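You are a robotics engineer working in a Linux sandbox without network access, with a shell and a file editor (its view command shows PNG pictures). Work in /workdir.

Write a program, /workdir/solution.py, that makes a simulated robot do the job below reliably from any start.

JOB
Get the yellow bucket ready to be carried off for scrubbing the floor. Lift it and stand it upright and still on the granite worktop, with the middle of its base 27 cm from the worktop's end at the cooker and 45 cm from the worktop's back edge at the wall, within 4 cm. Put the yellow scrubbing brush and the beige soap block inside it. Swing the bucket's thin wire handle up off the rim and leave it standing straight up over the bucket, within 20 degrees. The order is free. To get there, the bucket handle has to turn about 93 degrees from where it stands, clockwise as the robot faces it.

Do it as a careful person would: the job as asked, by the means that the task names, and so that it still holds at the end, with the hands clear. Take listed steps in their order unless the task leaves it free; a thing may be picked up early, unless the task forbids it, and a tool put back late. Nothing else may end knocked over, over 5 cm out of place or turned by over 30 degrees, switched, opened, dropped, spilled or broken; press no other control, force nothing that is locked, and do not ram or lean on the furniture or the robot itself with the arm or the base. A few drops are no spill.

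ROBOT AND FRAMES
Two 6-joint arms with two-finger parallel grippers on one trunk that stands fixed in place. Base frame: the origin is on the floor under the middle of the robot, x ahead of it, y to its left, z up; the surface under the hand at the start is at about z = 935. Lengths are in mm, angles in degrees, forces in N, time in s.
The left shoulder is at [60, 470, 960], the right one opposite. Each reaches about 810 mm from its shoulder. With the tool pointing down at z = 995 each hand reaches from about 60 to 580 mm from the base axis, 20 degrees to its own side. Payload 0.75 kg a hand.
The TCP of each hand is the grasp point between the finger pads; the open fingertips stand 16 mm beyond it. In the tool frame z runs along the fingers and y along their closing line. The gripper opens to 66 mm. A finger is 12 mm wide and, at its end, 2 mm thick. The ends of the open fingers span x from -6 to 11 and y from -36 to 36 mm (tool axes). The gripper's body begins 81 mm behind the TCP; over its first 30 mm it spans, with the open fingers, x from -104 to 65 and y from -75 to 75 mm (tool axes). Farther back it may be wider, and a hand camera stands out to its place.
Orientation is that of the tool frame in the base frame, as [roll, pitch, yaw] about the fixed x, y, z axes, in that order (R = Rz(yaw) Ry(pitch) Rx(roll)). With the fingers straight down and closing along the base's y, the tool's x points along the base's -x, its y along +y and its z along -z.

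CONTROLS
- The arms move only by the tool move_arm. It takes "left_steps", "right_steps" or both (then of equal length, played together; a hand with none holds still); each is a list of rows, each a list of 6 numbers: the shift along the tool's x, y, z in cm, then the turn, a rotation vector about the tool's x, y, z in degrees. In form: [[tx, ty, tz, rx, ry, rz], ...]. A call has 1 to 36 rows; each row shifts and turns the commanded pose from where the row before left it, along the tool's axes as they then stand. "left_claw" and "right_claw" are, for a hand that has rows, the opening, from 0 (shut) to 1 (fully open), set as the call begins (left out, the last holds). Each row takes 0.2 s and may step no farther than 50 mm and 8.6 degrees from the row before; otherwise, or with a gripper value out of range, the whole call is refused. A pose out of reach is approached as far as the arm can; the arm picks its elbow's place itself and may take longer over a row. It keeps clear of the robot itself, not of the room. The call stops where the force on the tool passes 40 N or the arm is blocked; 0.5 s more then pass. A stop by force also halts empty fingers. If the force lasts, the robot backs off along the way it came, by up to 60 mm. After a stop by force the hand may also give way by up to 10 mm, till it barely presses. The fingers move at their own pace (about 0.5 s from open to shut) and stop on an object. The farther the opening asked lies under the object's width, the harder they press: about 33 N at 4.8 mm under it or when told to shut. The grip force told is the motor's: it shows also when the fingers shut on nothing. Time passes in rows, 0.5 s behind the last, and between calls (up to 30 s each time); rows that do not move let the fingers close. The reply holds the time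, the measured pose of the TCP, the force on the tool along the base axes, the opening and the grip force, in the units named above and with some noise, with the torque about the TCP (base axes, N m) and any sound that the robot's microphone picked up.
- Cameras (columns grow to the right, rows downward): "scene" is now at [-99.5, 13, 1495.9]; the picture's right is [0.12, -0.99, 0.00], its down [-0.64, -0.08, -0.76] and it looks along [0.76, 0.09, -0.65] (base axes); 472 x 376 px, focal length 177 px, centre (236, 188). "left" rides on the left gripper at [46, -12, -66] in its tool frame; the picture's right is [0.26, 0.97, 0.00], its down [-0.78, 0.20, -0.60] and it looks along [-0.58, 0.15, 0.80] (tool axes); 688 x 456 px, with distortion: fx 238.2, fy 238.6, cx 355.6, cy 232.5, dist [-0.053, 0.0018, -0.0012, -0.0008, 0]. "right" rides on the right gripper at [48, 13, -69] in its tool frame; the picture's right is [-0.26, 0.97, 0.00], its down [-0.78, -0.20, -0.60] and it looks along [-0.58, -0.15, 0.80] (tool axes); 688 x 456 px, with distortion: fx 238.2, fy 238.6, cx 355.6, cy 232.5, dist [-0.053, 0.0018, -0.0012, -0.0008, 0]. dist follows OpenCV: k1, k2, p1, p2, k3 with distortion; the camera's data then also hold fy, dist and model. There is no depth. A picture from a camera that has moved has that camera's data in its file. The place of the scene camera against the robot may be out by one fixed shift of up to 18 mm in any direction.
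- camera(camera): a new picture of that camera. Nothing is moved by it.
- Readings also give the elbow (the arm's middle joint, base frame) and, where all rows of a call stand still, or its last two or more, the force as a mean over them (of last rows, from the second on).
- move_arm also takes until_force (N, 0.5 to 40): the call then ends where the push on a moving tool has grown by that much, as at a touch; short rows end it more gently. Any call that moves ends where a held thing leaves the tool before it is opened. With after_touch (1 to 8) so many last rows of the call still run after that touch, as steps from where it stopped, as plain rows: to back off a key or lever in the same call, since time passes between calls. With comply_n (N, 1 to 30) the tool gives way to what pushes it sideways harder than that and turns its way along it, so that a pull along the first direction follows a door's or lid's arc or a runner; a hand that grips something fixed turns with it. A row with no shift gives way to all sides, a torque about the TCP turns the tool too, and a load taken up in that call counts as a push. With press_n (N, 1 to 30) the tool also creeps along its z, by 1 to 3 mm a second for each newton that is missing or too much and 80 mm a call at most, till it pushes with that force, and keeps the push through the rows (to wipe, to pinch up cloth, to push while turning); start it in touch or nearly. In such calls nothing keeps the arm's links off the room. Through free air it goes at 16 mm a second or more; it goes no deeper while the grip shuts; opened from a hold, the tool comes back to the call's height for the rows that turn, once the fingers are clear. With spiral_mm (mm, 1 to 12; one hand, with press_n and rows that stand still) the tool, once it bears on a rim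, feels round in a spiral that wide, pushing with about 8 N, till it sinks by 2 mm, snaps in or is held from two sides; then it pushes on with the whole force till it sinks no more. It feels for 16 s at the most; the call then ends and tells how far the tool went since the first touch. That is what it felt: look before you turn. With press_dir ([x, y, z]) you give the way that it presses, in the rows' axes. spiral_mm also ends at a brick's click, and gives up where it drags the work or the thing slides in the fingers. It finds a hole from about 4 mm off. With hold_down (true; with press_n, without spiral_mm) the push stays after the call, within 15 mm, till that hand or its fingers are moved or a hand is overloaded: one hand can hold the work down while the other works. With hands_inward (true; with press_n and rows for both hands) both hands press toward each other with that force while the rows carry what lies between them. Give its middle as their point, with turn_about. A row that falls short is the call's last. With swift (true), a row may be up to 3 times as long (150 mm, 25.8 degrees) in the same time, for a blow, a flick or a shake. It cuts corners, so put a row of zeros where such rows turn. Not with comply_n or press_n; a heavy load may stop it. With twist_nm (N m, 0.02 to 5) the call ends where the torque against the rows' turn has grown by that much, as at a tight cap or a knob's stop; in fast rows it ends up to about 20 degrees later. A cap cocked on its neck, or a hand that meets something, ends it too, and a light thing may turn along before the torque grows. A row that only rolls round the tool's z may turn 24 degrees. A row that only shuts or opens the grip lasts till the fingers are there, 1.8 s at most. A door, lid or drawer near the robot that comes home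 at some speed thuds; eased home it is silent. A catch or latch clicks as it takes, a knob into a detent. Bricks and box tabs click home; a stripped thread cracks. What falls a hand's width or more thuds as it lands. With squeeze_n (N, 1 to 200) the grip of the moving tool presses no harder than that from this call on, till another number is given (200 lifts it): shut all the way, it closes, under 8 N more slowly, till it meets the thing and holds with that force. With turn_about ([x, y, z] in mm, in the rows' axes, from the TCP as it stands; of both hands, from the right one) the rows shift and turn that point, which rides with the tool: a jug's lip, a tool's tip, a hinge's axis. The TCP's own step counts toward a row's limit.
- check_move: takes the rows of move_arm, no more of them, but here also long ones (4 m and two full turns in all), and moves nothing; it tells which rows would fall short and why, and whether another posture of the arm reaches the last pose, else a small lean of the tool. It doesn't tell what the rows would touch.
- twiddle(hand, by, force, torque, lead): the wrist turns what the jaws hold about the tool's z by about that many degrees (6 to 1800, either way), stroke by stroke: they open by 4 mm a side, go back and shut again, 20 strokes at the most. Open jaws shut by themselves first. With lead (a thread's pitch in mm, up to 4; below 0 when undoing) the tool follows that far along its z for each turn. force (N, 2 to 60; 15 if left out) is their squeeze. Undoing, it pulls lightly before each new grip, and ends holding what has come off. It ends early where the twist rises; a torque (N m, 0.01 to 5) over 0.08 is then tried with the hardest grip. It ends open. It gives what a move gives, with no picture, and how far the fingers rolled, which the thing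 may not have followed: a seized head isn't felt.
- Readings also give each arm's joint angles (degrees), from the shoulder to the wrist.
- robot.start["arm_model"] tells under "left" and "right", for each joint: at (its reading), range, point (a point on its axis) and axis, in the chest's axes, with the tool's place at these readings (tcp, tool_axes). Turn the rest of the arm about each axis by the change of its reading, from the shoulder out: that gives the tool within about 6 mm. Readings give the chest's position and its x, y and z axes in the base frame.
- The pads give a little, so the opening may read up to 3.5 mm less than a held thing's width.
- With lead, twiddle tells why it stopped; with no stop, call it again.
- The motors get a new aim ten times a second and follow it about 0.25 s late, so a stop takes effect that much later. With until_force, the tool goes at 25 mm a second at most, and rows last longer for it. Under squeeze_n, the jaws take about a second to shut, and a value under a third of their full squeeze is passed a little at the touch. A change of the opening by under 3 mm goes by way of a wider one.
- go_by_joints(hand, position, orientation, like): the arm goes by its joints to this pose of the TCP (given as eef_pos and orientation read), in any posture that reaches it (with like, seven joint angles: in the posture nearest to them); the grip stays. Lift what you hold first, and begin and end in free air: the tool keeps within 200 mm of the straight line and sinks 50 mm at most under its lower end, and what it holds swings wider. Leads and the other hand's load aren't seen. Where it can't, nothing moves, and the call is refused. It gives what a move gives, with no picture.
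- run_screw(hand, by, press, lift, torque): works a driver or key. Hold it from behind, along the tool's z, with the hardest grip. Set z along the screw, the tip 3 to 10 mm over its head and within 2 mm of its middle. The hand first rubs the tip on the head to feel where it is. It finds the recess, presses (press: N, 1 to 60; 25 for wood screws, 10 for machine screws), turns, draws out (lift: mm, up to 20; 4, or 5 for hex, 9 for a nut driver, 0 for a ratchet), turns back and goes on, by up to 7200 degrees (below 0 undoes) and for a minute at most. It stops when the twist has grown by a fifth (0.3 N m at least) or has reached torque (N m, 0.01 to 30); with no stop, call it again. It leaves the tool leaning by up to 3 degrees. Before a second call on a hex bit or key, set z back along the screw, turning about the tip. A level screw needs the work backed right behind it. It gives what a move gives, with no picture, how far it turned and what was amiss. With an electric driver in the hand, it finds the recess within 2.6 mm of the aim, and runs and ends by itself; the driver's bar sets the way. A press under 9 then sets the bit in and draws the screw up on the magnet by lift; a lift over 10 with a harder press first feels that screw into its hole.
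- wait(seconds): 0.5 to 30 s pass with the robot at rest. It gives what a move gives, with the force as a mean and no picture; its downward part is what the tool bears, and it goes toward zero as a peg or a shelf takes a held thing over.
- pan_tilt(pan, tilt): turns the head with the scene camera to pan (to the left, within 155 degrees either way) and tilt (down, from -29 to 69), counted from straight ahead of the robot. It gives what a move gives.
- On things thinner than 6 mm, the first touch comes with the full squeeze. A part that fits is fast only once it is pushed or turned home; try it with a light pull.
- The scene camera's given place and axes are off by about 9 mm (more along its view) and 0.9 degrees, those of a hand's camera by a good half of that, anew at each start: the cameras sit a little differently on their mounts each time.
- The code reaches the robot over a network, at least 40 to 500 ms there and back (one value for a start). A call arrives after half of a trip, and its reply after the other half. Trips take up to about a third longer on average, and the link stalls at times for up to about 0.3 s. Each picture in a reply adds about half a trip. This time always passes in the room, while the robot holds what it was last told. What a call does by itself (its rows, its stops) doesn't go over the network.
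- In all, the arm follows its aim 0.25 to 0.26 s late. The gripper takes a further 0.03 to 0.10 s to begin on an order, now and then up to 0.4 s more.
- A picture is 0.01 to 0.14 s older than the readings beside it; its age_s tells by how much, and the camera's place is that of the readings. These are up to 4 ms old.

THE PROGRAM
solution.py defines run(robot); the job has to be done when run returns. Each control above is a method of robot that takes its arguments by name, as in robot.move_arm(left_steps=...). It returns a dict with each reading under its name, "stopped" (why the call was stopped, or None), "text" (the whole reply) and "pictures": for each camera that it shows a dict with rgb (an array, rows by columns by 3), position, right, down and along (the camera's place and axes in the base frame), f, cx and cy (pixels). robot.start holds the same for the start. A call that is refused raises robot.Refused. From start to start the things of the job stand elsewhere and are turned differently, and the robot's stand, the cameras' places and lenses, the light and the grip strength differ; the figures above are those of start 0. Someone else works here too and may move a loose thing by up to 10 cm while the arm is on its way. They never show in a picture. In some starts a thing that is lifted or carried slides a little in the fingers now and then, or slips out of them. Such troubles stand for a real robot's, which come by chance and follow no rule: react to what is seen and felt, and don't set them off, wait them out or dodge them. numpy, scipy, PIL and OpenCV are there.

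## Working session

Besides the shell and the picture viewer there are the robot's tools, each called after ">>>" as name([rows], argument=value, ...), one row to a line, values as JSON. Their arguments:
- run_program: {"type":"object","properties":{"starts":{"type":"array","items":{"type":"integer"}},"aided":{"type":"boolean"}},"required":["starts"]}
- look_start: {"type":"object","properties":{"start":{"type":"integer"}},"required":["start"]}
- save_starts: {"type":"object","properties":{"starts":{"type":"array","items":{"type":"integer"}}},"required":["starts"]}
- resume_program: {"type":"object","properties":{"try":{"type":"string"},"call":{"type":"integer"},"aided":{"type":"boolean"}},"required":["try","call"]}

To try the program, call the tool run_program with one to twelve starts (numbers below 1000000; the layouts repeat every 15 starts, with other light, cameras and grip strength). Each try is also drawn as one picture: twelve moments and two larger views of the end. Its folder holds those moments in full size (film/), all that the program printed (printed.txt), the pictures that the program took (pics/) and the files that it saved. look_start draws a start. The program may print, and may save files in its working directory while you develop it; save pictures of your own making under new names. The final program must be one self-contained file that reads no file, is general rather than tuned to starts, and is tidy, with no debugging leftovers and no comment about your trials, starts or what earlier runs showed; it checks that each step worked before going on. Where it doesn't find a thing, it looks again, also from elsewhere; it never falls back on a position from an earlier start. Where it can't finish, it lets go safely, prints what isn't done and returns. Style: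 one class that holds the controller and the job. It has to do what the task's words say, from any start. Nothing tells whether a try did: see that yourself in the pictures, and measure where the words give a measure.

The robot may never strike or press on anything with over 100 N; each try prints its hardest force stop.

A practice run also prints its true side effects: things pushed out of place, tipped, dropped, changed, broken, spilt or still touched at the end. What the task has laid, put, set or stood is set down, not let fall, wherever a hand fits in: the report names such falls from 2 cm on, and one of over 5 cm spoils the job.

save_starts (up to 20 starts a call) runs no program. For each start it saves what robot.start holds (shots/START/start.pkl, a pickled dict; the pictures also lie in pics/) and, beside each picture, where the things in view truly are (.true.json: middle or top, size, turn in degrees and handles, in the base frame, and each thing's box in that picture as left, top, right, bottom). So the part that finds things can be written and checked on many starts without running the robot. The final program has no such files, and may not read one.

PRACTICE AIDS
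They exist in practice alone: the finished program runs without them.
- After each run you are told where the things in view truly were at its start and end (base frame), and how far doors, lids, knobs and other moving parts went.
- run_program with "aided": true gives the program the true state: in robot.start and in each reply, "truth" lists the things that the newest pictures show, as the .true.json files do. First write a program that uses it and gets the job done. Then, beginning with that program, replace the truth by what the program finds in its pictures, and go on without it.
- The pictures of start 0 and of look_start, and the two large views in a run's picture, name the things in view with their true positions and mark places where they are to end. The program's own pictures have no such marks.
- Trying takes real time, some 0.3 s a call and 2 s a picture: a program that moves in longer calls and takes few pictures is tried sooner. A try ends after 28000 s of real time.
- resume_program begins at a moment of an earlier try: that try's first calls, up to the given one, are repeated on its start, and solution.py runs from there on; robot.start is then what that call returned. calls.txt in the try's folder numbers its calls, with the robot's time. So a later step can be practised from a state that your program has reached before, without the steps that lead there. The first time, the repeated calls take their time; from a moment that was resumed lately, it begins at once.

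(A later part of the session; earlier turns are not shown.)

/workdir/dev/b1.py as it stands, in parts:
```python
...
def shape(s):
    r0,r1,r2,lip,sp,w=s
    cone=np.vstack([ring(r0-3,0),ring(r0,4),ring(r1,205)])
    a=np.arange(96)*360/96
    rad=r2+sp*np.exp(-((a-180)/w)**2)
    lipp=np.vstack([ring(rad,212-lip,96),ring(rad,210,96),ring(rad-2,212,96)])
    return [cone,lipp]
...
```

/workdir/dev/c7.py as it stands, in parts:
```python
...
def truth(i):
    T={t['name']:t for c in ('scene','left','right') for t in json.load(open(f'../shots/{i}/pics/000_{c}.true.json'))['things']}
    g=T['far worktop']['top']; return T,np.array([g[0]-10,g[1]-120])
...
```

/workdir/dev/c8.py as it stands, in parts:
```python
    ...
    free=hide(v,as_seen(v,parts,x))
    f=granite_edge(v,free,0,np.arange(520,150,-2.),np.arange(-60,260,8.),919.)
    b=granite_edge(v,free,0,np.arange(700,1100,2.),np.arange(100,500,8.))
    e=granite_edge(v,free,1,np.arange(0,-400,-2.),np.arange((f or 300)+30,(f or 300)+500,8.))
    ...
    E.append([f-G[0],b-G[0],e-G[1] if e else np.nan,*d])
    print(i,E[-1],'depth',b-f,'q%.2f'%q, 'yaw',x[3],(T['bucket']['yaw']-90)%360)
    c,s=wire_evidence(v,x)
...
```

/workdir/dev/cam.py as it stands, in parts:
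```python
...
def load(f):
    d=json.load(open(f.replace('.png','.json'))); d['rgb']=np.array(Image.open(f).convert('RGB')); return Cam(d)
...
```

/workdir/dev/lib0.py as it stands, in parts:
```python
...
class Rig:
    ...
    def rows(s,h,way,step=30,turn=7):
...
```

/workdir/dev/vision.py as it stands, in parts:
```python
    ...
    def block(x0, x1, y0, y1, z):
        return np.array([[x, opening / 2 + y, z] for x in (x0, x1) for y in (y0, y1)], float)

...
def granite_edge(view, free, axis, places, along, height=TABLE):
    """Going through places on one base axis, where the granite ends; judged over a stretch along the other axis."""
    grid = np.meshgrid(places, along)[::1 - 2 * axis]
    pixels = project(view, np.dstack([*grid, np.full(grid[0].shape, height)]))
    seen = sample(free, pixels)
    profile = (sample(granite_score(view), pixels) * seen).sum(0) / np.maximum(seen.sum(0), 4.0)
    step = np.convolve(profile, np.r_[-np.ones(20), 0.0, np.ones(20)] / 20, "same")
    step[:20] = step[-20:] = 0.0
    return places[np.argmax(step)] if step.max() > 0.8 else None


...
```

View /tmp/m.png

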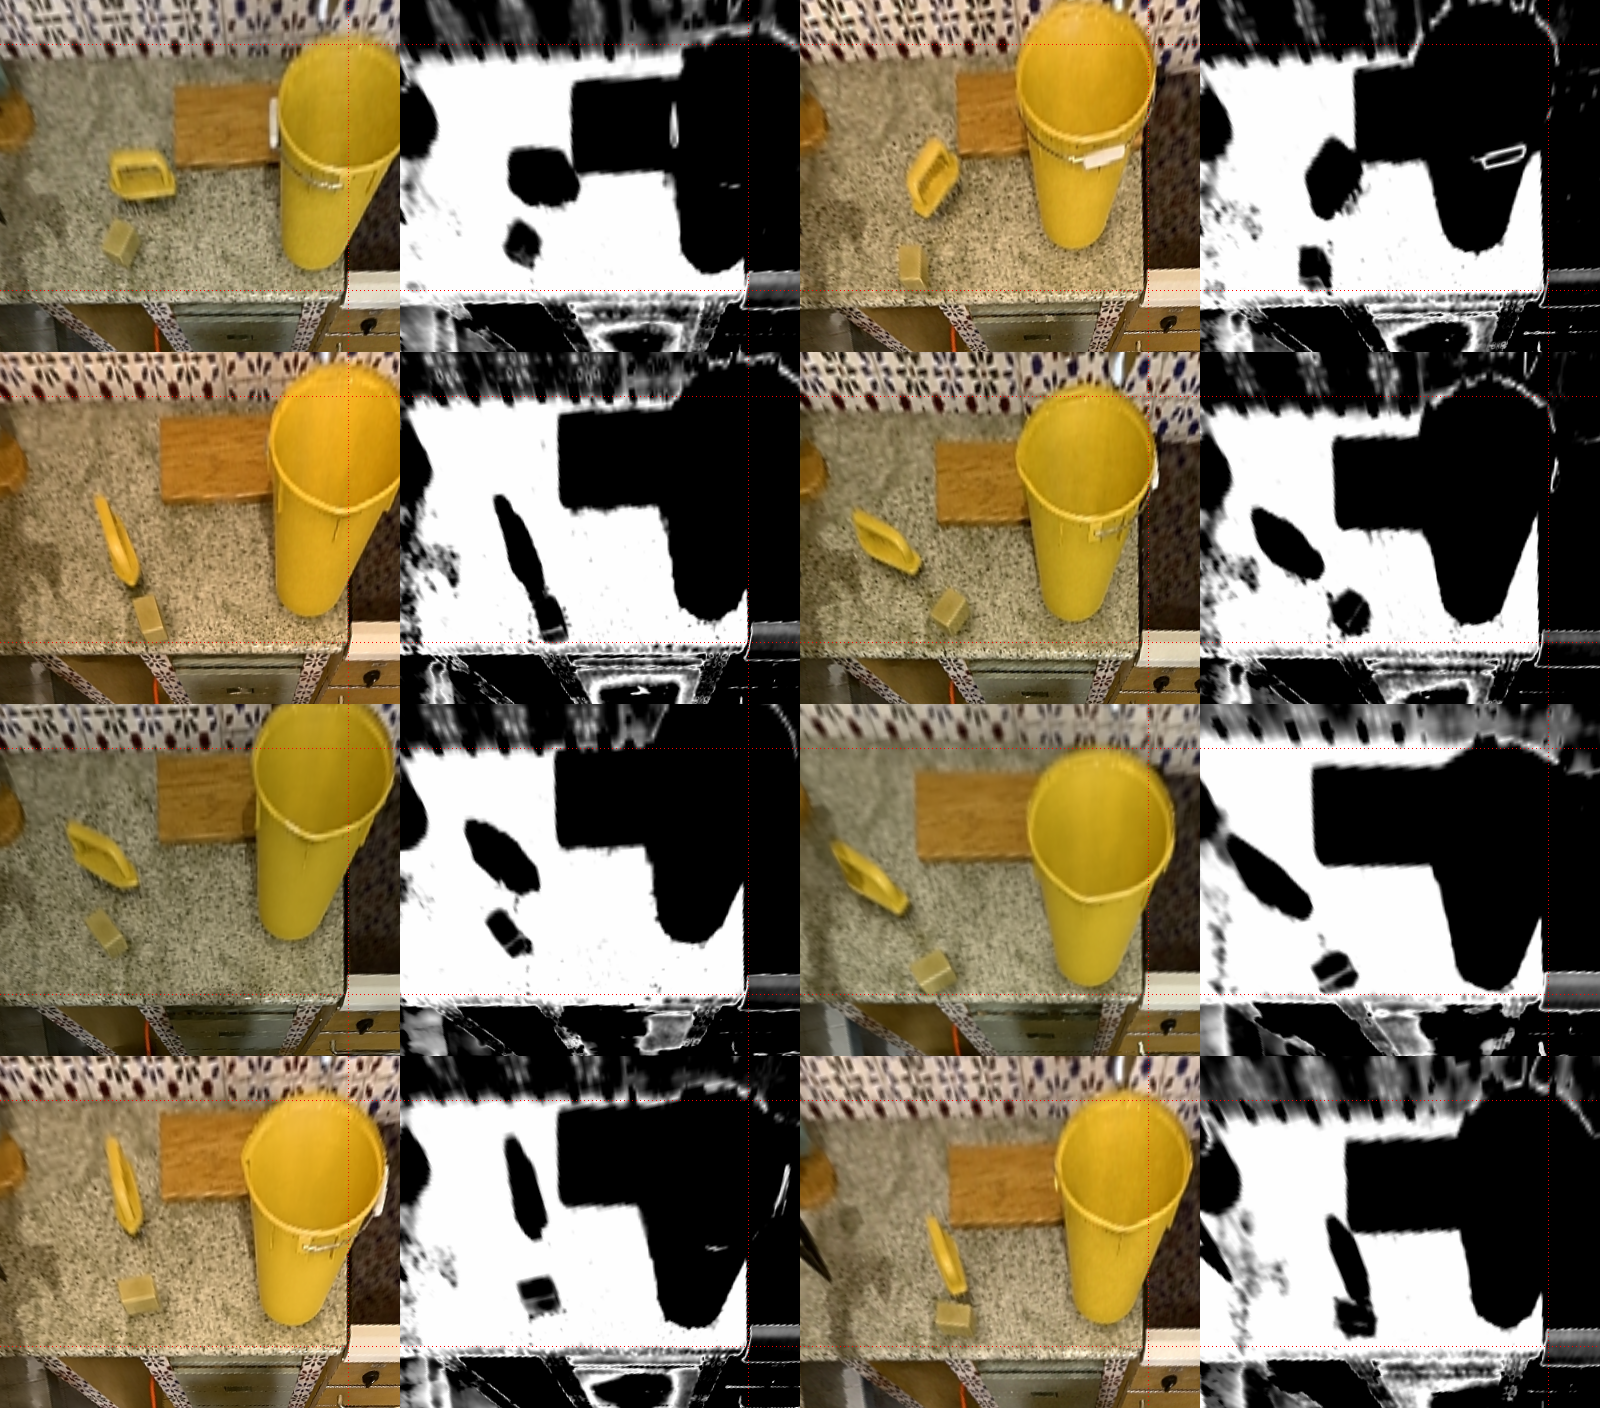

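```bash
cd /workdir/dev; sed -i 's/np.arange(-60,260,8.),919./np.arange(0,520,8.),919./; s/np.arange(100,500,8.))/np.arange(250,520,8.))/' c8.py; sed -i 's/step.max() > 0.8/step.max() > 0.6/' vision.py; sed -i "s/print(i,E\[-1\],/print(i,np.array(E[-1]),/" c8.py; python c8.py
```

```text
0 [-176.   418.  -260.    -8.6    7.6] depth 594.0 q1.00 yaw -23.210052166797915 90.0
1 [-176.   436.  -264.   -16.5    4.1] depth 612.0 q1.00 yaw 7.581264580816035 180.0
2 [-184.   416.  -254.    -9.7   13.9] depth 600.0 q1.00 yaw -18.519520930913718 196.0
3 [-172.   442.  -268.    -4.6    1.4] depth 614.0 q0.98 yaw 25.521837527859116 1.0
4 [-170.   476.  -272.     5.8   -3.7] depth 646.0 q0.94 yaw -37.262498532237935 350.0
5 [-182.   412.  -244.   -25.2   17.1] depth 594.0 q0.85 yaw -22.220203642349396 277.0
6 [-174.   442.  -258.    -7.1   11.2] depth 616.0 q1.00 yaw 14.866084465660373 350.0
7 [-168.   472.  -254.     5.4   13.7] depth 640.0 q0.89 yaw 13.628569558897437 346.0
8 [-184.   420.  -258.   -17.9    7.6] depth 604.0 q0.98 yaw -14.708930882230202 345.0
9 [-156.   454.  -266.     0.7    2.5] depth 610.0 q0.95 yaw -0.00653314303119501 262.0
10 [-174.   462.  -260.    -3.6    6.9] depth 636.0 q0.99 yaw -5.888100471482424 110.0
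11 [-178.   434.  -270.   -13.5   -1.9] depth 612.0 q0.95 yaw 0.6107695025469391 181.0
12 [-174.   464.  -262.   -13.3    2.4] depth 638.0 q0.97 yaw -20.277847462382695 278.0
13 [-164.   466.  -268.    -3.6   -3.1] depth 630.0 q1.00 yaw -21.8774167800889 99.0
14 [-180.   406.  -254.   -15.3    9.6] depth 586.0 q0.93 yaw 3.2055300237881177 0.0
[-174.1  441.3 -260.8   -8.5    6. ] [ 7.3 22.6  7.3  8.5  6.2]
rel -165.6697089141066 5.8772178857823025 449.7969577525601 17.065116439765937 -266.7531133255241 2.2621291422149046
```

View /tmp/m.png

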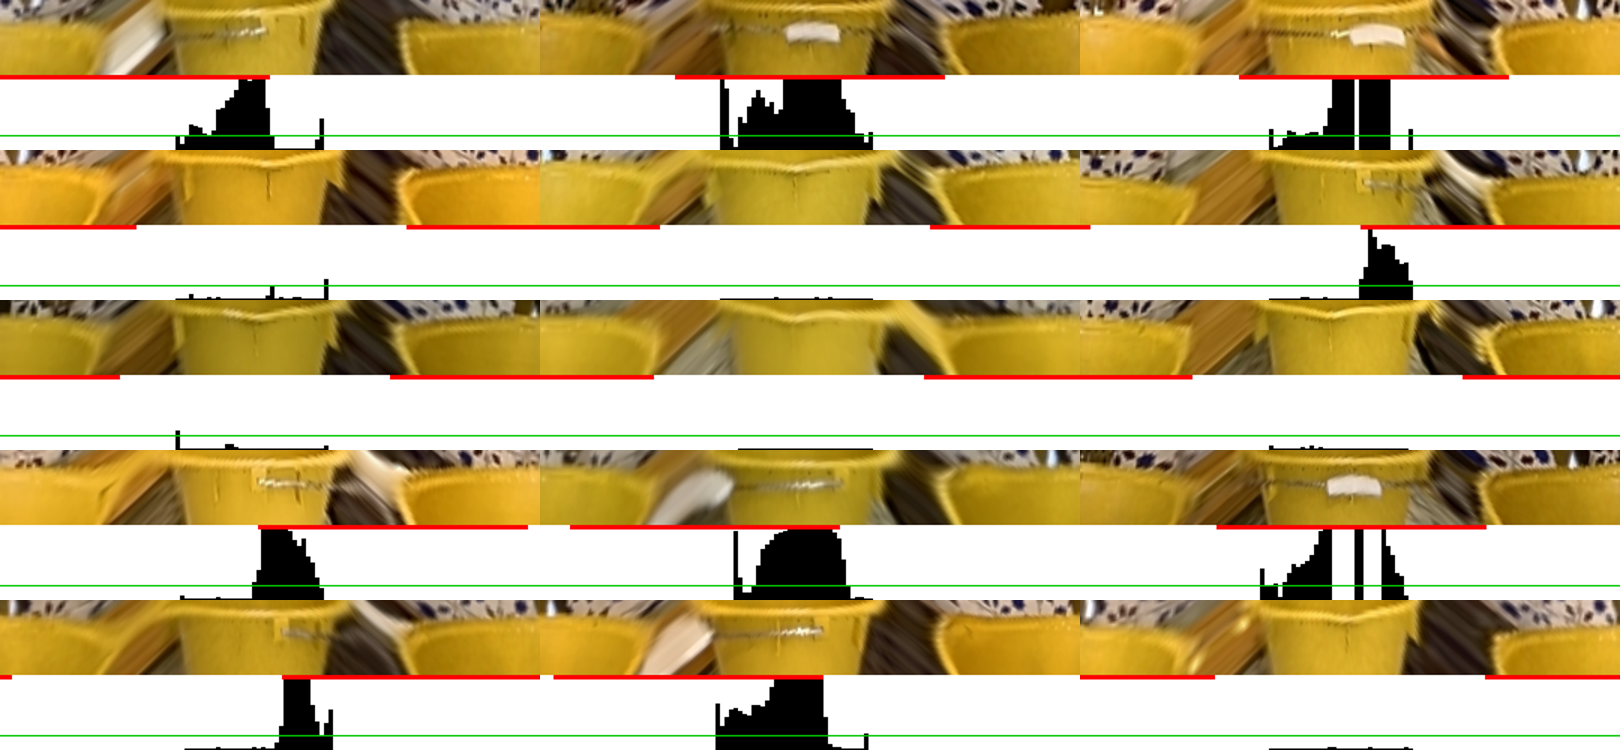

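```bash
cd /workdir/dev; grep -ho '"name": "[a-z ]*", "\(centre\|top\)": [^]]*]\(, "size": [^]]*]\)\?' ../shots/0/pics/*.true.json ../shots/3/pics/*.true.json ../shots/8/pics/*.true.json | sort -u | grep -v "knob\|bucket\|soap\|brush"
```

```text
"name": "cooker glass lid", "centre": [542.0, -675.0, 940.0]
"name": "far worktop", "top": [510.0, 170.0, 949.0], "size": [720.0, 320.0]
"name": "oven dial", "centre": [318.0, -340.0, 832.0]
"name": "oven light button", "centre": [323.0, -750.0, 850.0]
```

```bash
cd /workdir/dev; cat > main.py <<'E'
"""Puts the soap and the brush in the bucket, raises its handle and stands it at its place on the worktop.

The empty bucket is first carried by its rim to where the left hand can reach its floor, with the handle
turned towards that hand. It is loaded there, the handle is swung up, and it is carried to its place by it.
Lengths are in mm and angles in degrees; a pose is a position and a matrix of tool axes.
"""
import itertools
import math
from types import SimpleNamespace

import cv2
import numpy as np
from scipy.spatial.transform import Rotation

UP = np.array([0.0, 0.0, 1.0])
SHOULDER = {"left": np.array([60.0, 470.0, 960.0]), "right": np.array([60.0, -470.0, 960.0])}
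UPPER_ARM, FOREARM, HAND, ELBOW_KINK = 305.9, 300.0, 199.7, 11.31
FINGERTIP, FULLY_OPEN = 16.0, 66.0

TABLE, WORKTOP_DEPTH, WORKTOP_THICKNESS = 949.0, 615.0, 30.0
FROM_END, FROM_BACK, PLACE_TOLERANCE, HANDLE_TOLERANCE = 270.0, 450.0, 40.0, 20.0

FLOOR, PIVOT, RIM = TABLE + 3.0, TABLE + 196.0, TABLE + 212.0
HANDLE_RADIUS, HANDLE_AT_REST, GRIP_RADIUS = 117.0, 93.0, 7.0
AROUND = np.arange(0.0, 360.0, 3.0)


class Trouble(Exception):
    """A step did not work out; the job looks again and goes on from what it sees."""


# Geometry

def unit(v):
    return np.asarray(v, float) / np.linalg.norm(v)


def way_to(azimuth):
    return np.array([math.cos(math.radians(azimuth)), math.sin(math.radians(azimuth)), 0.0])


def azimuth_of(v):
    return math.degrees(math.atan2(v[1], v[0]))


def apart(a, b):
    return math.hypot(a[0] - b[0], a[1] - b[1])


def at_height(place, height):
    return np.array([place[0], place[1], height])


def wrap(angle, period=360.0):
    return (angle + period / 2) % period - period / 2


def rot_y(angle):
    c, s = math.cos(math.radians(angle)), math.sin(math.radians(angle))
    return np.array([[c, 0.0, s], [0.0, 1.0, 0.0], [-s, 0.0, c]])


def rot_z(angle):
    c, s = math.cos(math.radians(angle)), math.sin(math.radians(angle))
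    return np.array([[c, -s, 0.0], [s, c, 0.0], [0.0, 0.0, 1.0]])


def rot_vector(degrees):
    return cv2.Rodrigues(np.radians(np.asarray(degrees, float)))[0]


def turn_of(matrix):
    return Rotation.from_matrix(matrix).as_rotvec(degrees=True)


def tool(heading, lean, sideways=0.0):
    """Tool axes with the fingers down, leaning towards a heading and to its left, and closing across it."""
    return rot_vector(way_to(heading) * sideways) @ rot_z(heading) @ rot_y(180.0 - lean)


def tool_from(fingers, closing):
    z = unit(fingers)
    y = unit(closing - z * (z @ closing))
    return np.column_stack([np.cross(y, z), y, z])


def backed(pose, distance):
    return pose[0] - distance * pose[1][:, 2], pose[1]


def raised(pose, height):
    return pose[0] + height * UP, pose[1]


def between(start, way, step, turn):
    """The poses along straight lines from start through way, at most step mm and turn degrees apart."""
    poses, (p0, r0) = [], start
    for p1, r1 in way:
        swing = turn_of(r0.T @ r1)
        count = max(1, math.ceil(max(np.linalg.norm(p1 - p0) / step, np.linalg.norm(swing) / turn)))
        poses += [(p0 + (p1 - p0) * k / count, r0 @ rot_vector(swing * k / count)) for k in range(1, count + 1)]
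        p0, r0 = p1, r1
    return poses


# The arm

def joints_for(hand, position, axes):
    """Waist, shoulder, elbow, forearm roll, wrist pitch and spin, or None if out of reach."""
    x, y, z = position - HAND * axes[:, 2] - SHOULDER[hand]
    span = math.sqrt(x * x + y * y + z * z)
    if not 150.0 < span < UPPER_ARM + FOREARM - 0.5:
        return None
    waist = math.degrees(math.atan2(y, x))
    line = math.atan2(math.hypot(x, y), z)
    upper = math.degrees(line - math.acos((UPPER_ARM ** 2 + span ** 2 - FOREARM ** 2) / (2 * UPPER_ARM * span)))
    fore = math.degrees(line + math.acos((FOREARM ** 2 + span ** 2 - UPPER_ARM ** 2) / (2 * FOREARM * span)))
    m = (rot_z(waist) @ rot_y(fore)).T @ axes
    wrist = [math.atan2(m[1, 2], m[0, 2]), math.acos(max(-1.0, min(1.0, m[2, 2]))), math.atan2(m[2, 1], -m[2, 0])]
    return np.array([waist, upper - ELBOW_KINK, fore - upper + ELBOW_KINK, *np.degrees(wrist)])


def pose_for(hand, q):
    upper, fore = rot_z(q[0]) @ rot_y(q[1] + ELBOW_KINK), rot_z(q[0]) @ rot_y(q[1] + q[2])
    axes = fore @ rot_z(q[3]) @ rot_y(q[4]) @ rot_z(q[5])
    return SHOULDER[hand] + UPPER_ARM * upper[:, 2] + FOREARM * fore[:, 2] + HAND * axes[:, 2], axes


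def ease(hand, *poses):
    """How far, in degrees, the poses keep from the joints' limits, the stretched arm and the straight wrist."""
    least = 99.0
    for pose in poses:
        q = joints_for(hand, *pose)
        if q is None:
            return -99.0
        least = min(least, q[1] + 60.0, q[2] - 28.0, 165.0 - q[2], 100.0 - abs(q[3]), q[4] - 12.0, 121.0 - q[4], 165.0 - abs(q[5]))
    return least


def hand_points(opening):
    """Points on the hand's outer edges in tool axes: fingers, body, camera and sensor block."""
    w = opening / 2
    chains = [[(6, w, 16), (25, w + 25, -45), (25, w + 42, -81), (30, 50, -115), (25, 25, -200)],
              [(-4, w, 16), (-22, w + 25, -45), (-22, w + 42, -81), (-30, 50, -115), (-25, 25, -200)],
              [(63, 0, -76), (63, 25, -76), (63, 25, -111), (30, 25, -150)],
              [(-30, 21, -81), (-104, 21, -88), (-104, 21, -135), (-30, 21, -150)]]
    half = np.vstack([np.linspace(a, b, 5) for chain in chains for a, b in zip(chain, chain[1:])])
    return np.vstack([half, half * [1, -1, 1]])


def arm_points(hand, pose, points):
    """Points given in tool axes, and the forearm's underside, in the base frame."""
    q = joints_for(hand, *pose)
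    forearm = rot_z(q[0]) @ rot_y(q[1] + q[2])
    underside = np.linspace((24.0, 0.0, 0.0), (32.0, 0.0, -200.0), 12) @ forearm.T - HAND * pose[1][:, 2]
    return np.vstack([points @ pose[1].T, underside]) + pose[0]


# Shapes of the things, as convex parts standing on z = 0

def ring(radius, height, count=48):
    angle = np.arange(count) * 2 * np.pi / count
    return np.column_stack([radius * np.cos(angle), radius * np.sin(angle), np.full(count, float(height))])


def prism(half_outline, low, high, bevel):
    """A plate, mirrored about the x axis, with its top and bottom edges bevelled."""
    full = np.vstack([half_outline, np.array(half_outline) * [1, -1]])
    small = full * (1.0 - bevel / np.abs(full).max(0))
    levels = ((small, low), (full, low + bevel), (full, high - bevel), (small, high))
    return np.vstack([np.insert(points, 2, z, axis=1) for points, z in levels])


def block_parts(length, width, height):
    x, y = length / 2, width / 2
    return [prism([(-x, y - 2.5), (-x + 2.5, y), (x - 2.5, y), (x, y - 2.5)], 0.0, height, 2.5)]


def brush_parts():
    plate = prism([(-81, 16), (-78, 24), (-69, 28), (43, 28), (57, 25), (78, 9), (81.5, 3)], 26.0, 37.5, 3.0)
    oval = np.vstack([ring(math.cos(a), math.sin(a), 8) for a in np.radians([-75, -35, 0, 35, 75])])[:, [0, 2, 1]] * [8, 14, 8]
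    loop = [oval + [x, 0, z] for x, z in ((58, 35), (49.5, 67), (38, 76), (-53, 76), (-64, 67), (-63, 35))]
    return [plate] + [np.vstack(pair) for pair in zip(loop, loop[1:])]


def bristle_ends():
    return np.array([(x, y, 0.0) for x, y in ((-76, 22), (-76, -22), (0, 30), (0, -30), (50, 26), (50, -26), (76, 0))])


def bucket_parts():
    """Wall and lip; the spout points along -x and the handle rests along +x."""
    spout = 6.8 * np.exp(-((np.arange(96) * 3.75 - 180.0) / 12.0) ** 2)
    lip = [ring(radius + spout, height, 96) for radius, height in ((108.4, 204.3), (108.4, 210), (106.4, 212))]
    return [np.vstack([ring(77.4, 0), ring(80.4, 4), ring(105, 205)]), np.vstack(lip)]


def finger_parts(opening, whole=False):
    """The two fingers in tool axes: their pointed halves, or with whole also their backs."""
    def section(x0, x1, y0, y1, z):
        return np.array([[x, opening / 2 + y, z] for x in (x0, x1) for y in (y0, y1)], float)

    parts = [np.vstack([section(-3.4, 6.8, 0.3, 1.2, 16), section(-21.6, 18.9, 4.8, 23.3, -40)])]
    if whole:
        parts.append(np.vstack([section(-22, 23, 4, 27, -38), section(-26, 30, 4, 34, -46), section(-26, 30, 4, 42, -60)]))
    return parts + [part * [1, -1, 1] for part in parts]


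def gap_in_bucket(centre, points):
    """How far points that are meant to be in or over the bucket keep from its wall and rim."""
    inward = 76.0 + 0.127 * (np.minimum(points[:, 2], RIM) - FLOOR) - np.linalg.norm(points[:, :2] - centre[:2], axis=1)
    return np.maximum(inward, points[:, 2] - RIM).min()


def rim_pose(centre, side, lean, flip):
    """Pinching the rim at an azimuth, the fingers lying in the wall and leaning along it."""
    wall = rot_z(side) @ rot_y(7.0)
    fingers = wall @ [0.0, math.sin(math.radians(lean)), -math.cos(math.radians(lean))]
    return at_height(centre, RIM - 17.0) + 103.0 * way_to(side), tool_from(fingers, flip * wall[:, 0])


def hook_pose(centre, side, angle, lean, flip, depth, below):
    """One finger under the handle's grip, which is depth from its tip and lies below the middle of the jaws."""
    grip = at_height(centre, PIVOT) + HANDLE_RADIUS * rot_z(side) @ rot_y(angle)[:, 2]
    frame = rot_z(side) @ rot_y(lean)
    fingers, upper = -frame[:, 2], -frame[:, 0]
    return grip + (depth - FINGERTIP) * fingers + below * upper, tool_from(fingers, flip * upper)


# Pictures

def view_of(picture):
    u, _, vt = np.linalg.svd(np.column_stack([picture["right"], picture["down"], picture["along"]]))
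    rgb, eye = np.asarray(picture["rgb"], np.float32), np.array(picture["position"], float)
    return SimpleNamespace(
        rgb=rgb, eye=eye, tcp=eye, axes=u @ vt, free=np.ones(rgb.shape[:2], np.float32),
        focal=np.array([picture["f"], picture.get("fy", picture["f"])]), centre=np.array([picture["cx"], picture["cy"]]),
        dist=np.array(picture.get("dist", np.zeros(5)), float))


def project(view, points):
    local = (np.asarray(points, float) - view.eye) @ view.axes
    depth = np.maximum(local[..., 2], 0.4 * np.linalg.norm(local[..., :2], axis=-1) + 1e-6)
    x, y = local[..., 0] / depth, local[..., 1] / depth
    k1, k2, p1, p2, k3 = view.dist
    r2 = x * x + y * y
    radial = 1 + r2 * (k1 + r2 * (k2 + r2 * k3))
    bent = [x * radial + 2 * p1 * x * y + p2 * (r2 + 2 * x * x), y * radial + p1 * (r2 + 2 * y * y) + 2 * p2 * x * y]
    return np.stack(bent, -1) * view.focal + view.centre


def sample(image, pixels):
    """The image's values at a grid of pixels; 0 beyond its borders."""
    pixels = np.asarray(pixels, np.float32)
    return cv2.remap(image, np.ascontiguousarray(pixels[..., 0]), np.ascontiguousarray(pixels[..., 1]), cv2.INTER_LINEAR)


def covered(view, parts, margin):
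    """The pixels that convex parts cover, widened by a margin."""
    mask = np.zeros(view.free.shape, np.uint8)
    for part in parts:
        cv2.fillConvexPoly(mask, cv2.convexHull(project(view, part).round().astype(np.int32)), 1)
    return cv2.dilate(mask, np.ones((2 * margin + 1,) * 2))


def as_seen(view, parts, x):
    """Parts set at x[:3] and turned by x[3], as they look to a camera whose hand is tilted by x[4:6] unread."""
    turn, tilt = rot_z(x[3]), rot_vector([x[4], x[5], 0.0])
    return [(part @ turn.T + x[:3] - view.tcp) @ tilt + view.tcp for part in parts]


def granite_samples(view):
    x, y = np.meshgrid(np.arange(360.0, 680.0, 8), np.arange(-150.0, 560.0, 8))
    pixels = project(view, np.dstack([x, y, np.full_like(x, TABLE)]))
    colours = sample(cv2.GaussianBlur(view.rgb, (0, 0), 1.5), pixels).reshape(-1, 3)
    red, green, blue = colours.T
    return colours[(green > 60) & (blue > 0.6 * green) & (blue < 0.95 * green) & (red < 1.3 * green)]


def tint(view, granite):
    """Adds each pixel's brightness, redness and blueness, all 1 on the granite, and its warmth, 0 there."""
    rgb = cv2.GaussianBlur(view.rgb, (0, 0), 0.6) / np.float32(granite) + 0.03
    view.light, view.red, view.blue = rgb[..., 1], rgb[..., 0] / rgb[..., 1], rgb[..., 2] / rgb[..., 1]
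    view.warmth = view.light * (1.0 - view.blue) + 0.15 * (np.minimum(view.light, 1.0) - 1.0)


def all_of(*margins):
    """A score for each pixel: +1 where all margins are well above 0, -1 where one is well below."""
    return np.clip(np.minimum.reduce(margins), -1.0, 1.0)


def yellow_score(view):
    yellow = np.maximum((0.56 - view.blue) / 0.15, (view.warmth - 0.4) / 0.12)
    return all_of(yellow, (1.30 - 0.12 * view.blue - view.red) / 0.04, (view.light - 0.33) / 0.12)


def beige_score(view):
    return all_of((view.warmth - 0.12) / 0.06, (0.54 - view.warmth) / 0.06, (1.22 - view.red) / 0.04)


def granite_score(view):
    light, red, blue = (cv2.GaussianBlur(image, (0, 0), 0.7) for image in (view.light, view.red, view.blue))
    return all_of((0.06 - np.abs(red - 1.0)) / 0.03, (0.16 - np.abs(blue - 0.98)) / 0.08, (light - 0.4) / 0.15)


def finger_score(view):
    return all_of((0.45 - cv2.medianBlur(view.light * np.maximum(view.red, 1.0), 3)) / 0.2)


def outline(parts, eye, count):
    """Points on the silhouette of convex parts seen from eye: the two corners each lies between, and its share."""
    corners = np.vstack(parts) - eye
    along = unit((corners / np.linalg.norm(corners, axis=1)[:, None]).mean(0))
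    local = corners @ tool_from(along, np.cross(along, [0.31, 0.77, 0.56]))
    flat = local[:, :2] / np.maximum(local[:, 2:], 1.0)
    firsts = np.cumsum([0] + [len(part) for part in parts])
    hulls = [a + cv2.convexHull(flat[a:b].astype(np.float32), returnPoints=False).ravel() for a, b in zip(firsts, firsts[1:])]
    sight = local / np.linalg.norm(local, axis=1)[:, None]
    runs = [np.r_[0, np.cumsum(np.linalg.norm(sight[np.roll(h, -1)] - sight[h], axis=1))] for h in hulls]
    gap = sum(run[-1] for run in runs) / count
    found = []
    for hull, run in zip(hulls, runs):
        at = np.interp(np.arange(gap / 2, run[-1], gap), run, np.arange(len(run)))
        a, b, share = hull[at.astype(int)], np.roll(hull, -1)[at.astype(int)], at % 1.0
        point = local[a] + (local[b] - local[a]) * share[:, None]
        point = point[:, :2] / np.maximum(point[:, 2:], 1.0)
        free = np.ones(len(a), bool)
        for other in hulls:
            if other is not hull:
                edge, to = flat[np.roll(other, -1)] - flat[other], point[:, None] - flat[other]
                free &= (edge[:, 0] * to[..., 1] - edge[:, 1] * to[..., 0]).min(1) < 0
        found.append((a[free], b[free], share[free]))
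    return [np.concatenate(column) for column in zip(*found)]


def find_edges(score, pixels, normals, reach, band):
    """Along each normal, the offset at which the score steps from +1 to -1 (else nan), and whether it is in view."""
    steps = np.arange(-reach - band, reach + band + 1.0)
    profile = sample(score, pixels[:, None] + normals[:, None] * steps[:, None])
    total = np.cumsum(np.insert(profile, 0, 0.0, axis=1), axis=1)
    at = np.arange(band, len(steps) - band)
    inside, outside = (total[:, at] - total[:, at - band]) / band, (total[:, at + 1 + band] - total[:, at + 1]) / band
    strength, is_edge = inside - outside, (inside > 0.35) & (outside < -0.35)
    best = np.argmax(strength * is_edge - 0.4 * np.abs(steps[at]) / reach, axis=1)
    row, inner = np.arange(len(pixels)), np.clip(best, 1, len(at) - 2)
    low, mid, high = strength[row, inner - 1], strength[row, inner], strength[row, inner + 1]
    offset = steps[at][inner] + np.clip((high - low) / np.maximum(2 * (2 * mid - low - high), 1e-3), -1, 1)
    seen = (np.abs(profile[:, reach:reach + 2 * band + 1]) > 0.02).mean(1) > 0.8
    return np.where(is_edge[row, best], offset, np.nan), seen


def match_outline(view, score, parts, reach, count=300):
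    a, b, share = outline(parts, view.eye, count)
    corners = np.vstack(parts)
    edge = corners[b] - corners[a]
    points = corners[a] + edge * share[:, None]
    pixels = project(view, points)
    along = project(view, points + 0.2 * edge / np.linalg.norm(edge, axis=1)[:, None]) - pixels
    normals = along[:, ::-1] * [1, -1] / np.maximum(np.linalg.norm(along, axis=1), 1e-9)[:, None]
    offset, seen = find_edges(score, pixels, normals, reach, 2 if view.focal[0] < 200 else 4)
    return SimpleNamespace(a=a, b=b, share=share, pixels=pixels, normals=normals, offset=offset, seen=seen)


def fit_outline(view, score, parts_at, guess, spread, reaches):
    """Fits the numbers x of a model so that the silhouette of parts_at(x) lies on the score's edges.

    The quality is the share of the outline in view that then matches, and less if little is in view."""
    guess, spread = np.array(guess, float), np.asarray(spread, float)
    x = guess.copy()
    for reach in reaches:
        m = match_outline(view, score, parts_at(x), reach)
        ok = ~np.isnan(m.offset)
        if ok.sum() < 8:
            return SimpleNamespace(x=x, quality=0.0)
        aim = (m.pixels[ok] * m.normals[ok]).sum(1) + m.offset[ok]

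        def misses(values):
            corners = np.vstack(parts_at(values))
            a, b = corners[m.a[ok]], corners[m.b[ok]]
            return (project(view, a + (b - a) * m.share[ok, None]) * m.normals[ok]).sum(1) - aim

        miss = misses(x)
        slopes = np.column_stack([(misses(x + 0.05 * d) - miss) / 0.05 for d in np.eye(len(x))])
        change = np.zeros(len(x))
        for scale in np.maximum(np.array([0.8, 0.5, 0.3, 0.25]) * reach, 1.0):
            weight = 30.0 / max(ok.sum(), 30) / (scale ** 2 + (miss + slopes @ change) ** 2)
            normal = (slopes.T * weight) @ slopes + np.diag(spread ** -2.0)
            change = -np.linalg.solve(normal, slopes.T @ (weight * miss) + (x - guess) / spread ** 2)
        x = x + change
    m = match_outline(view, score, parts_at(x), 4)
    close = np.abs(m.offset) < 2.5
    return SimpleNamespace(x=x, quality=np.sum(1.0 - np.abs(m.offset[close]) / 10.0) / max((m.seen | close).sum(), 50))


def likely_places(view, score, parts, yaws, low, high, count):
    """The places and turns, within a box on the worktop, where the parts would cover most of the score."""
    random, points = np.random.default_rng(0), []
    sizes = np.array([np.prod(np.sort(np.ptp(part, axis=0))[1:]) for part in parts])
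    for part, share in zip(parts, sizes / sizes.sum()):
        a, b = part[random.integers(len(part), size=(2, math.ceil(60 * share)))]
        points.append(0.9 * (a + (b - a) * random.random((len(a), 1)) ** 3) + 0.1 * part.mean(0))
    grid = np.stack(np.meshgrid(np.arange(low[0], high[0], 10.0), np.arange(low[1], high[1], 10.0), [TABLE]), -1).reshape(-1, 3)
    cover = np.array([sample(score, project(view, grid[:, None] + np.vstack(points) @ rot_z(yaw).T)).mean(1) for yaw in yaws])
    places = []
    while len(places) < count and cover.max() > 0.1:
        turn, spot = np.unravel_index(np.argmax(cover), cover.shape)
        places.append(np.array([*grid[spot], yaws[turn], 0.0, 0.0]))
        cover[np.ix_(np.abs(wrap(yaws - yaws[turn])) < 40.0, np.linalg.norm(grid - grid[spot], axis=1) < 50.0)] = 0.0
    return places


def granite_edge(view, axis, places, along, height=TABLE):
    """Going through places on one base axis, where the granite ends; judged over a stretch along the other axis."""
    grid = np.meshgrid(places, along)[::1 - 2 * axis]
    pixels = project(view, np.dstack([*grid, np.full(grid[0].shape, height)]))
    seen = sample(view.free, pixels)
    profile = (sample(granite_score(view), pixels) * seen).sum(0) / np.maximum(seen.sum(0), 4.0)
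    step = np.convolve(profile, np.r_[-np.ones(20), 0.0, np.ones(20)] / 20, "valid")
    return places[20 + np.argmax(step)] if step.max() > 0.6 else None


def handle_votes(view, x):
    """For each azimuth of AROUND, how well a handle resting there explains what shows against the bucket's wall."""
    heights = np.arange(152.0, 201.0, 1.5)
    points = np.array(as_seen(view, [ring(114.0, z, len(AROUND)) for z in heights], np.r_[x[:3], 0.0, x[4:]]))
    pixels = project(view, points)
    pale = sample(view.blue, pixels)
    wall = np.median(pale[heights < 172], axis=0)
    above = pale[heights > 174] - wall
    sight = view.eye - points[-1]
    facing = (ring(1.0, 0.0, len(AROUND)) * sight).sum(1) / np.linalg.norm(sight[:, :2], axis=1)
    seen = (facing > 0.55) & (sample(view.free, pixels).min(0) > 0.9) & (wall < 0.55)
    wire, grip = seen * all_of((above.max(0) - 0.07) / 0.05), seen * all_of((above.sum(0) - 5.5) / 1.5)
    off = np.abs(wrap(AROUND[:, None] - AROUND))
    return (off < 91.0) @ wire + (off < 14.0) @ grip


class BucketJob:
    def __init__(self, robot):
        self.robot = robot
        self.reading = robot.start
        self.home = {hand: self.pose(hand) for hand in SHOULDER}
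        self.meant, self.told = dict(self.home), dict(self.home)
        self.sense = {hand: np.zeros(6) for hand in SHOULDER}
        self.trim = {hand: np.zeros(6) for hand in SHOULDER}
        self.tilt = {hand: np.zeros(2) for hand in SHOULDER}
        self.mount = {hand: SimpleNamespace(x=np.zeros(3), quality=0.0) for hand in SHOULDER}
        self.granite = {}
        self.load = []

        self.bucket = SimpleNamespace(name="bucket", parts=bucket_parts(), score=yellow_score, x=None)
        self.soap = SimpleNamespace(name="soap", parts=block_parts(85.0, 55.0, 38.0), score=beige_score, x=None, period=180.0,
                                    feet=np.zeros((0, 3)), grasp=31.0, width=55.0, sideways=0.8)
        self.brush = SimpleNamespace(name="brush", parts=brush_parts(), score=yellow_score, x=None, period=360.0,
                                     feet=bristle_ends(), grasp=76.0, width=27.0, sideways=0.15)
        self.outside = [self.soap, self.brush]
        self.votes = np.zeros(len(AROUND))
        self.handle_up = False
        self.front = self.goal = None

    # Moving the arms

    def pose(self, hand):
        axes = Rotation.from_euler("xyz", self.reading[hand + "_orientation"], degrees=True).as_matrix()
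        return np.array(self.reading[hand + "_eef_pos"], float), axes

    def opening(self, hand):
        return self.reading[hand + "_gripper_width"]

    def lead(self, hand, pose, q):
        """The pose to command so that the soft, sticking joints come to rest at the given one."""
        reach = apart(backed(pose, 100.0)[0], SHOULDER[hand]) / 500.0 - 0.8
        sag = np.array([0.0, 0.8 + 2.1 * reach, -0.05 - 1.1 * reach, 0.0, 0.23, 0.0])
        friction = np.array([0.14, 0.92 + 0.7 * reach, 0.48, 0.12, 0.23, 0.2])
        return pose_for(hand, q - sag + friction * self.sense[hand] + self.trim[hand])

    def play(self, hand, aims, opening=None, **options):
        """Sends commanded poses as rows."""
        rows, (p, r) = [], self.told[hand]
        for p1, r1 in between(self.told[hand], aims, 48.0, 8.3):
            rows.append([float(v) for v in (*(r.T @ (p1 - p) / 10.0), *turn_of(r.T @ r1))])
            p, r = p1, r1
        if opening is not None:
            options[hand + "_claw"] = float(min(opening / FULLY_OPEN, 1.0))
        self.told[hand] = (p, r)
        for first in range(0, len(rows), 36):
            self.reading = self.robot.move_arm(**{hand + "_steps": rows[first:first + 36]}, **options)
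            if self.reading["stopped"]:
                self.meant[hand] = self.told[hand] = self.pose(hand)
                self.trim[hand][:] = 0.0
                raise Trouble(self.reading["stopped"])

    def move(self, hand, *way, step=30.0, turn=7.0, within=None, **options):
        """Goes through the poses in straight lines; with within, settles that near the last one."""
        poses = between(self.meant[hand], way, step, turn)
        if ease(hand, *poses) < min(ease(hand, self.meant[hand]) - 2.0, -6.0):
            raise Trouble(f"the {hand} hand cannot reach there")
        aims, extreme = [], joints_for(hand, *self.meant[hand])
        for pose in poses:
            q = joints_for(hand, *pose)
            change = wrap(q - extreme)
            moved = (np.abs(change) > 0.15) | (change * self.sense[hand] > 0)
            self.sense[hand][moved] = np.sign(change[moved])
            extreme = np.where(moved, q, extreme)
            aims.append(self.lead(hand, pose, q))
        self.meant[hand] = way[-1]
        self.play(hand, aims, **options)
        if within:
            self.settle(hand, within)

    def settle(self, hand, within):
        pose = self.meant[hand]
        goal = joints_for(hand, *pose)
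        for _ in range(3):
            now = joints_for(hand, *self.pose(hand))
            if now is None or not within < np.linalg.norm(self.pose(hand)[0] - pose[0]) < 15.0:
                return
            short = wrap(goal - now)
            off = np.abs(short) > np.array([0.06, 0.08, 0.12, 0.3, 0.25, 0.6])
            self.sense[hand][off] = np.sign(short[off])
            self.trim[hand] = np.clip(self.trim[hand] + 0.8 * short * off, -2.0, 2.0)
            self.play(hand, [self.lead(hand, pose, goal)] * 2)

    def grip(self, hand, opening, **options):
        self.play(hand, [self.told[hand]] * 4, opening, **options)
        return self.opening(hand)

    def clearance(self, hand, poses, points, ignore=None):
        """How far the forearm and the points, given in tool axes, keep from the worktop and the things on it."""
        cloud = np.vstack([arm_points(hand, pose, points) for pose in poses])
        height = cloud[:, 2] - TABLE
        gaps = [height]
        for thing in self.outside:
            if thing is not ignore and thing.x is not None:
                size = np.abs(np.vstack(thing.parts)).max(0)
                gaps.append((np.abs((cloud - at_height(thing.x, TABLE)) @ rot_z(thing.x[3])) - size).max(1))
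        if self.bucket is not ignore and self.bucket.x is not None:
            radius = np.linalg.norm(cloud[:, :2] - self.bucket.x[:2], axis=1)
            top = PIVOT + HANDLE_RADIUS + GRIP_RADIUS if self.handle_up else RIM
            gaps.append(np.maximum(radius - np.minimum(81.0 + 0.19 * height, 122.0), cloud[:, 2] - top))
        return np.min(gaps)

    def travel(self, hand, pose, opening=None, **options):
        """Goes to a pose by the joints, directly if that keeps clear of things, else by a way round."""
        if ease(hand, pose) < -6.0:
            raise Trouble(f"the {hand} hand cannot reach there")
        start, end = joints_for(hand, *self.meant[hand]), joints_for(hand, *pose)
        points = np.vstack([hand_points(FULLY_OPEN), *self.load])
        high, drawn_in = (5.0, 45.0, 0.0, 85.0), (-35.0, 115.0, 0.0, 80.0)
        routes = [[]] + [[np.r_[q[0], posture, q[5]] for q in ends]
                         for posture in (high, drawn_in) for ends in ([start], [end], [start, end])]

        def poses_on(route):
            stops = [start, *route, end]
            return [pose_for(hand, a + (b - a) * share) for a, b in zip(stops, stops[1:])
                    for share in np.linspace(0, 1, 2 + int(np.max(np.abs(b - a) / [3.5, 3.5, 4, 6, 6, 7])))[1:]]

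        enough = min(30.0, self.clearance(hand, [self.meant[hand], pose], points) - 3.0)
        best = max(routes, key=lambda route: min(self.clearance(hand, poses_on(route), points), enough))
        self.trim[hand][:] = 0.0
        self.move(hand, *poses_on(best), step=45.0, turn=8.0, opening=opening, **options)

    def back_off(self, hand, distance):
        """Draws the hand back along its fingers, as far as it can up to the distance."""
        for back in np.arange(distance, 0.0, -10.0):
            if ease(hand, backed(self.meant[hand], back)) > -4.0:
                return self.move(hand, backed(self.meant[hand], back), step=20.0)

    def go_home(self):
        for hand, pose in self.home.items():
            if np.linalg.norm(self.meant[hand][0] - pose[0]) > 5.0:
                self.travel(hand, pose)

    def levelled(self, hand, pose):
        """The pose to be read when the hand truly has the given one, by the tilt that its camera has shown."""
        return pose[0], rot_vector([*-self.tilt[hand], 0.0]) @ pose[1]

    # Looking

    def look(self, camera, picture=None):
        view = view_of(picture or self.robot.camera(camera=camera)["pictures"][camera])
        samples = granite_samples(view)
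        if len(samples) > max(len(self.granite.get(camera, [])), 250):
            self.granite[camera] = samples
        tint(view, np.median(self.granite.get(camera, self.granite["scene"]), axis=0))
        if camera in SHOULDER:
            self.allow_for_hand(camera, view)
        return view

    def allow_for_hand(self, hand, view):
        """Finds the camera's true place on the hand from the fingers, and masks them and what they hold."""
        view.tcp, axes = self.pose(hand)
        opening = self.opening(hand)

        def on_hand(parts):
            return [part @ axes.T + view.tcp for part in parts]

        if self.mount[hand].quality < 0.55 and opening > 45.0 and not self.load:
            fit = fit_outline(view, finger_score(view), lambda x: on_hand([part - x for part in finger_parts(opening)]),
                              np.zeros(3), [6, 4, 6], (40, 24, 14, 8, 4))
            if fit.quality > max(self.mount[hand].quality, 0.35):
                self.mount[hand] = fit
        view.eye = view.eye + axes @ self.mount[hand].x
        dark = (view.light < 0.3) | (view.blue > 1.1) & (view.light < 0.8)
        fingers = cv2.dilate(covered(view, on_hand(finger_parts(opening, whole=True)), 12) & dark, np.ones((9, 9)))
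        view.free = 1.0 - (fingers | covered(view, on_hand(self.load), 20)).astype(np.float32)

    def fit(self, view, thing, guesses):
        """The best fit of a thing's outline to a picture, starting from each guess, or None."""
        by_hand = view.focal[0] > 200
        score = thing.score(view) * view.free
        if thing is not self.bucket:
            score *= 1 - covered(view, as_seen(view, self.bucket.parts, self.bucket.x), 2)
        turn = 5.0 if thing is self.bucket else 20.0
        spread, reaches = ([30, 30, 6, turn, 3, 3], (40, 20, 10, 5, 3)) if by_hand else ([30, 30, 1, turn, 0.01, 0.01], (5, 3, 2))
        fits = [fit_outline(view, score, lambda x: as_seen(view, thing.parts, x), guess, spread, reaches) for guess in guesses]
        best = max(fits, key=lambda fit: fit.quality, default=None)
        return best if best is not None and best.quality > 0.5 else None

    def search(self, view, thing, low=(290.0, -300.0), high=(800.0, 650.0)):
        if thing is self.bucket:
            yaws, count, score = np.array([self.handle_side()[0]]), 1, thing.score(view) * view.free
        else:
            yaws, count = np.arange(0.0, thing.period, 20.0), 4
            score = thing.score(view) * view.free * (1 - covered(view, as_seen(view, self.bucket.parts, self.bucket.x), 2))
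        return likely_places(view, score, thing.parts, yaws, low, high, count)

    def handle_side(self):
        """The azimuth at which the handle rests, and how far that may be off."""
        weights = np.exp((self.votes - self.votes.max()) / 1.5)
        side = azimuth_of(weights @ ring(1.0, 0.0, len(AROUND)))
        return side, math.sqrt(weights @ wrap(AROUND - side) ** 2 / weights.sum())

    def note_handle(self, view):
        if not self.handle_up:
            self.votes = 0.8 * self.votes + handle_votes(view, self.bucket.x)
            self.bucket.x[3] = self.handle_side()[0]

    def survey(self):
        """Finds the bucket, the worktop's edges and the things outside the bucket in a picture from the head."""
        view = self.look("scene")
        found = self.fit(view, self.bucket, self.search(view, self.bucket))
        if found is None:
            raise Trouble("the bucket is not to be seen")
        self.bucket.x = found.x
        self.note_handle(view)
        view.free *= 1 - covered(view, as_seen(view, self.bucket.parts, found.x), 2)
        front = granite_edge(view, 0, np.arange(520.0, 150.0, -2.0), np.arange(0.0, 520.0, 8.0), TABLE - WORKTOP_THICKNESS)
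        back = granite_edge(view, 0, np.arange(700.0, 1100.0, 2.0), np.arange(250.0, 520.0, 8.0))
        if front is None or back is None:
            raise Trouble("the worktop's edges are not to be seen")
        end = granite_edge(view, 1, np.arange(0.0, -400.0, -2.0), np.arange(front + 30.0, front + 500.0, 8.0))
        if end is None:
            raise Trouble("the worktop's end is not to be seen")
        self.front = 0.9 * front + 0.1 * (back - WORKTOP_DEPTH)
        self.goal = np.array([self.front + WORKTOP_DEPTH - FROM_BACK, end - 3.0 + FROM_END])
        self.surveyed = found.x[:2].copy()
        for thing in self.outside:
            found = self.fit(view, thing, self.search(view, thing, (self.front + 10.0, end)))
            thing.x = found and found.x

    def look_closer(self, hand, thing):
        """Refits a thing from the hand's camera. Returns how far it is from where it was thought to be."""
        view, before = self.look(hand), thing.x
        guess = np.r_[before[:2], TABLE, before[3], self.tilt[hand]]
        guesses = [guess] + [guess + [0, 0, 0, 180, 0, 0]] * (thing is self.brush)
        found = self.fit(view, thing, guesses)
        if found is None or found.quality < 0.75:
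            found = self.fit(view, thing, guesses + self.search(view, thing, before[:2] - 130.0, before[:2] + 130.0))
        if found is None:
            raise Trouble(f"the {thing.name} is not where it was")
        thing.x, self.tilt[hand] = found.x, found.x[4:]
        if thing is self.bucket:
            self.note_handle(view)
            return apart(before, found.x)
        return apart(before, found.x) + 0.5 * abs(wrap(before[3] - found.x[3], 180.0))

    def close_in(self, hand, thing, aim, stops, opening):
        """Nears the pose that aim gives along the fingers, correcting it by a look at each stop."""
        self.travel(hand, backed(self.levelled(hand, aim()), stops[0]), opening)
        if self.look_closer(hand, thing) > 55.0:
            raise Trouble(f"the {thing.name} has been moved")
        for last, stop in zip(stops, stops[1:]):
            pose = self.levelled(hand, aim())
            self.move(hand, backed(pose, last), backed(pose, stop), step=15.0, within=2.0)
            if self.look_closer(hand, thing) > 15.0:
                raise Trouble(f"the {thing.name} has been moved")

    # Bringing the bucket within reach

    def unfitness(self, spot):
        """How badly a spot suits the loading: too far for the left arm, or too near the things to be picked."""
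        near = sum(max(215.0 - apart(spot, thing.x), 0.0) ** 2 for thing in self.outside if thing.x is not None)
        return max(apart(spot, SHOULDER["left"]) - 490.0, 0.0) ** 2 / 900.0 + near / 400.0

    def loading_spot(self):
        spots = [np.array([self.front + x, y]) for x in (100.0, 120.0, 140.0) for y in self.goal[1] + np.arange(-60.0, 200.0, 5.0)]
        return min(spots, key=lambda spot: self.unfitness(spot) + apart(spot, SHOULDER["right"]) / 200.0)

    @staticmethod
    def handle_astray(spot, side):
        return abs(wrap(side - azimuth_of(SHOULDER["left"][:2] - spot[:2])))

    def plan_rim_carry(self, spot):
        """The hand, the grasp and the turn that bring the bucket to a spot with the handle best for the left hand."""
        centre, (handle, doubt) = self.bucket.x, self.handle_side()
        body = hand_points(50.0)
        body = body[body[:, 2] < -70.0]
        plans = []
        for hand, side, lean, flip in itertools.product(SHOULDER, range(0, 360, 10), range(-70, 71, 10), (-1, 1)):
            free = abs(wrap(side - handle)) - 105.0 - 1.5 * doubt
            start = rim_pose(centre, side, lean, flip)
            poses = [raised(start, 40.0), backed(start, 110.0), start]
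            if free < 0.0 or ease(hand, *poses) < 3.0 or self.clearance(hand, poses, body) < 0.0:
                continue
            for turn in range(-130, 131, 10):
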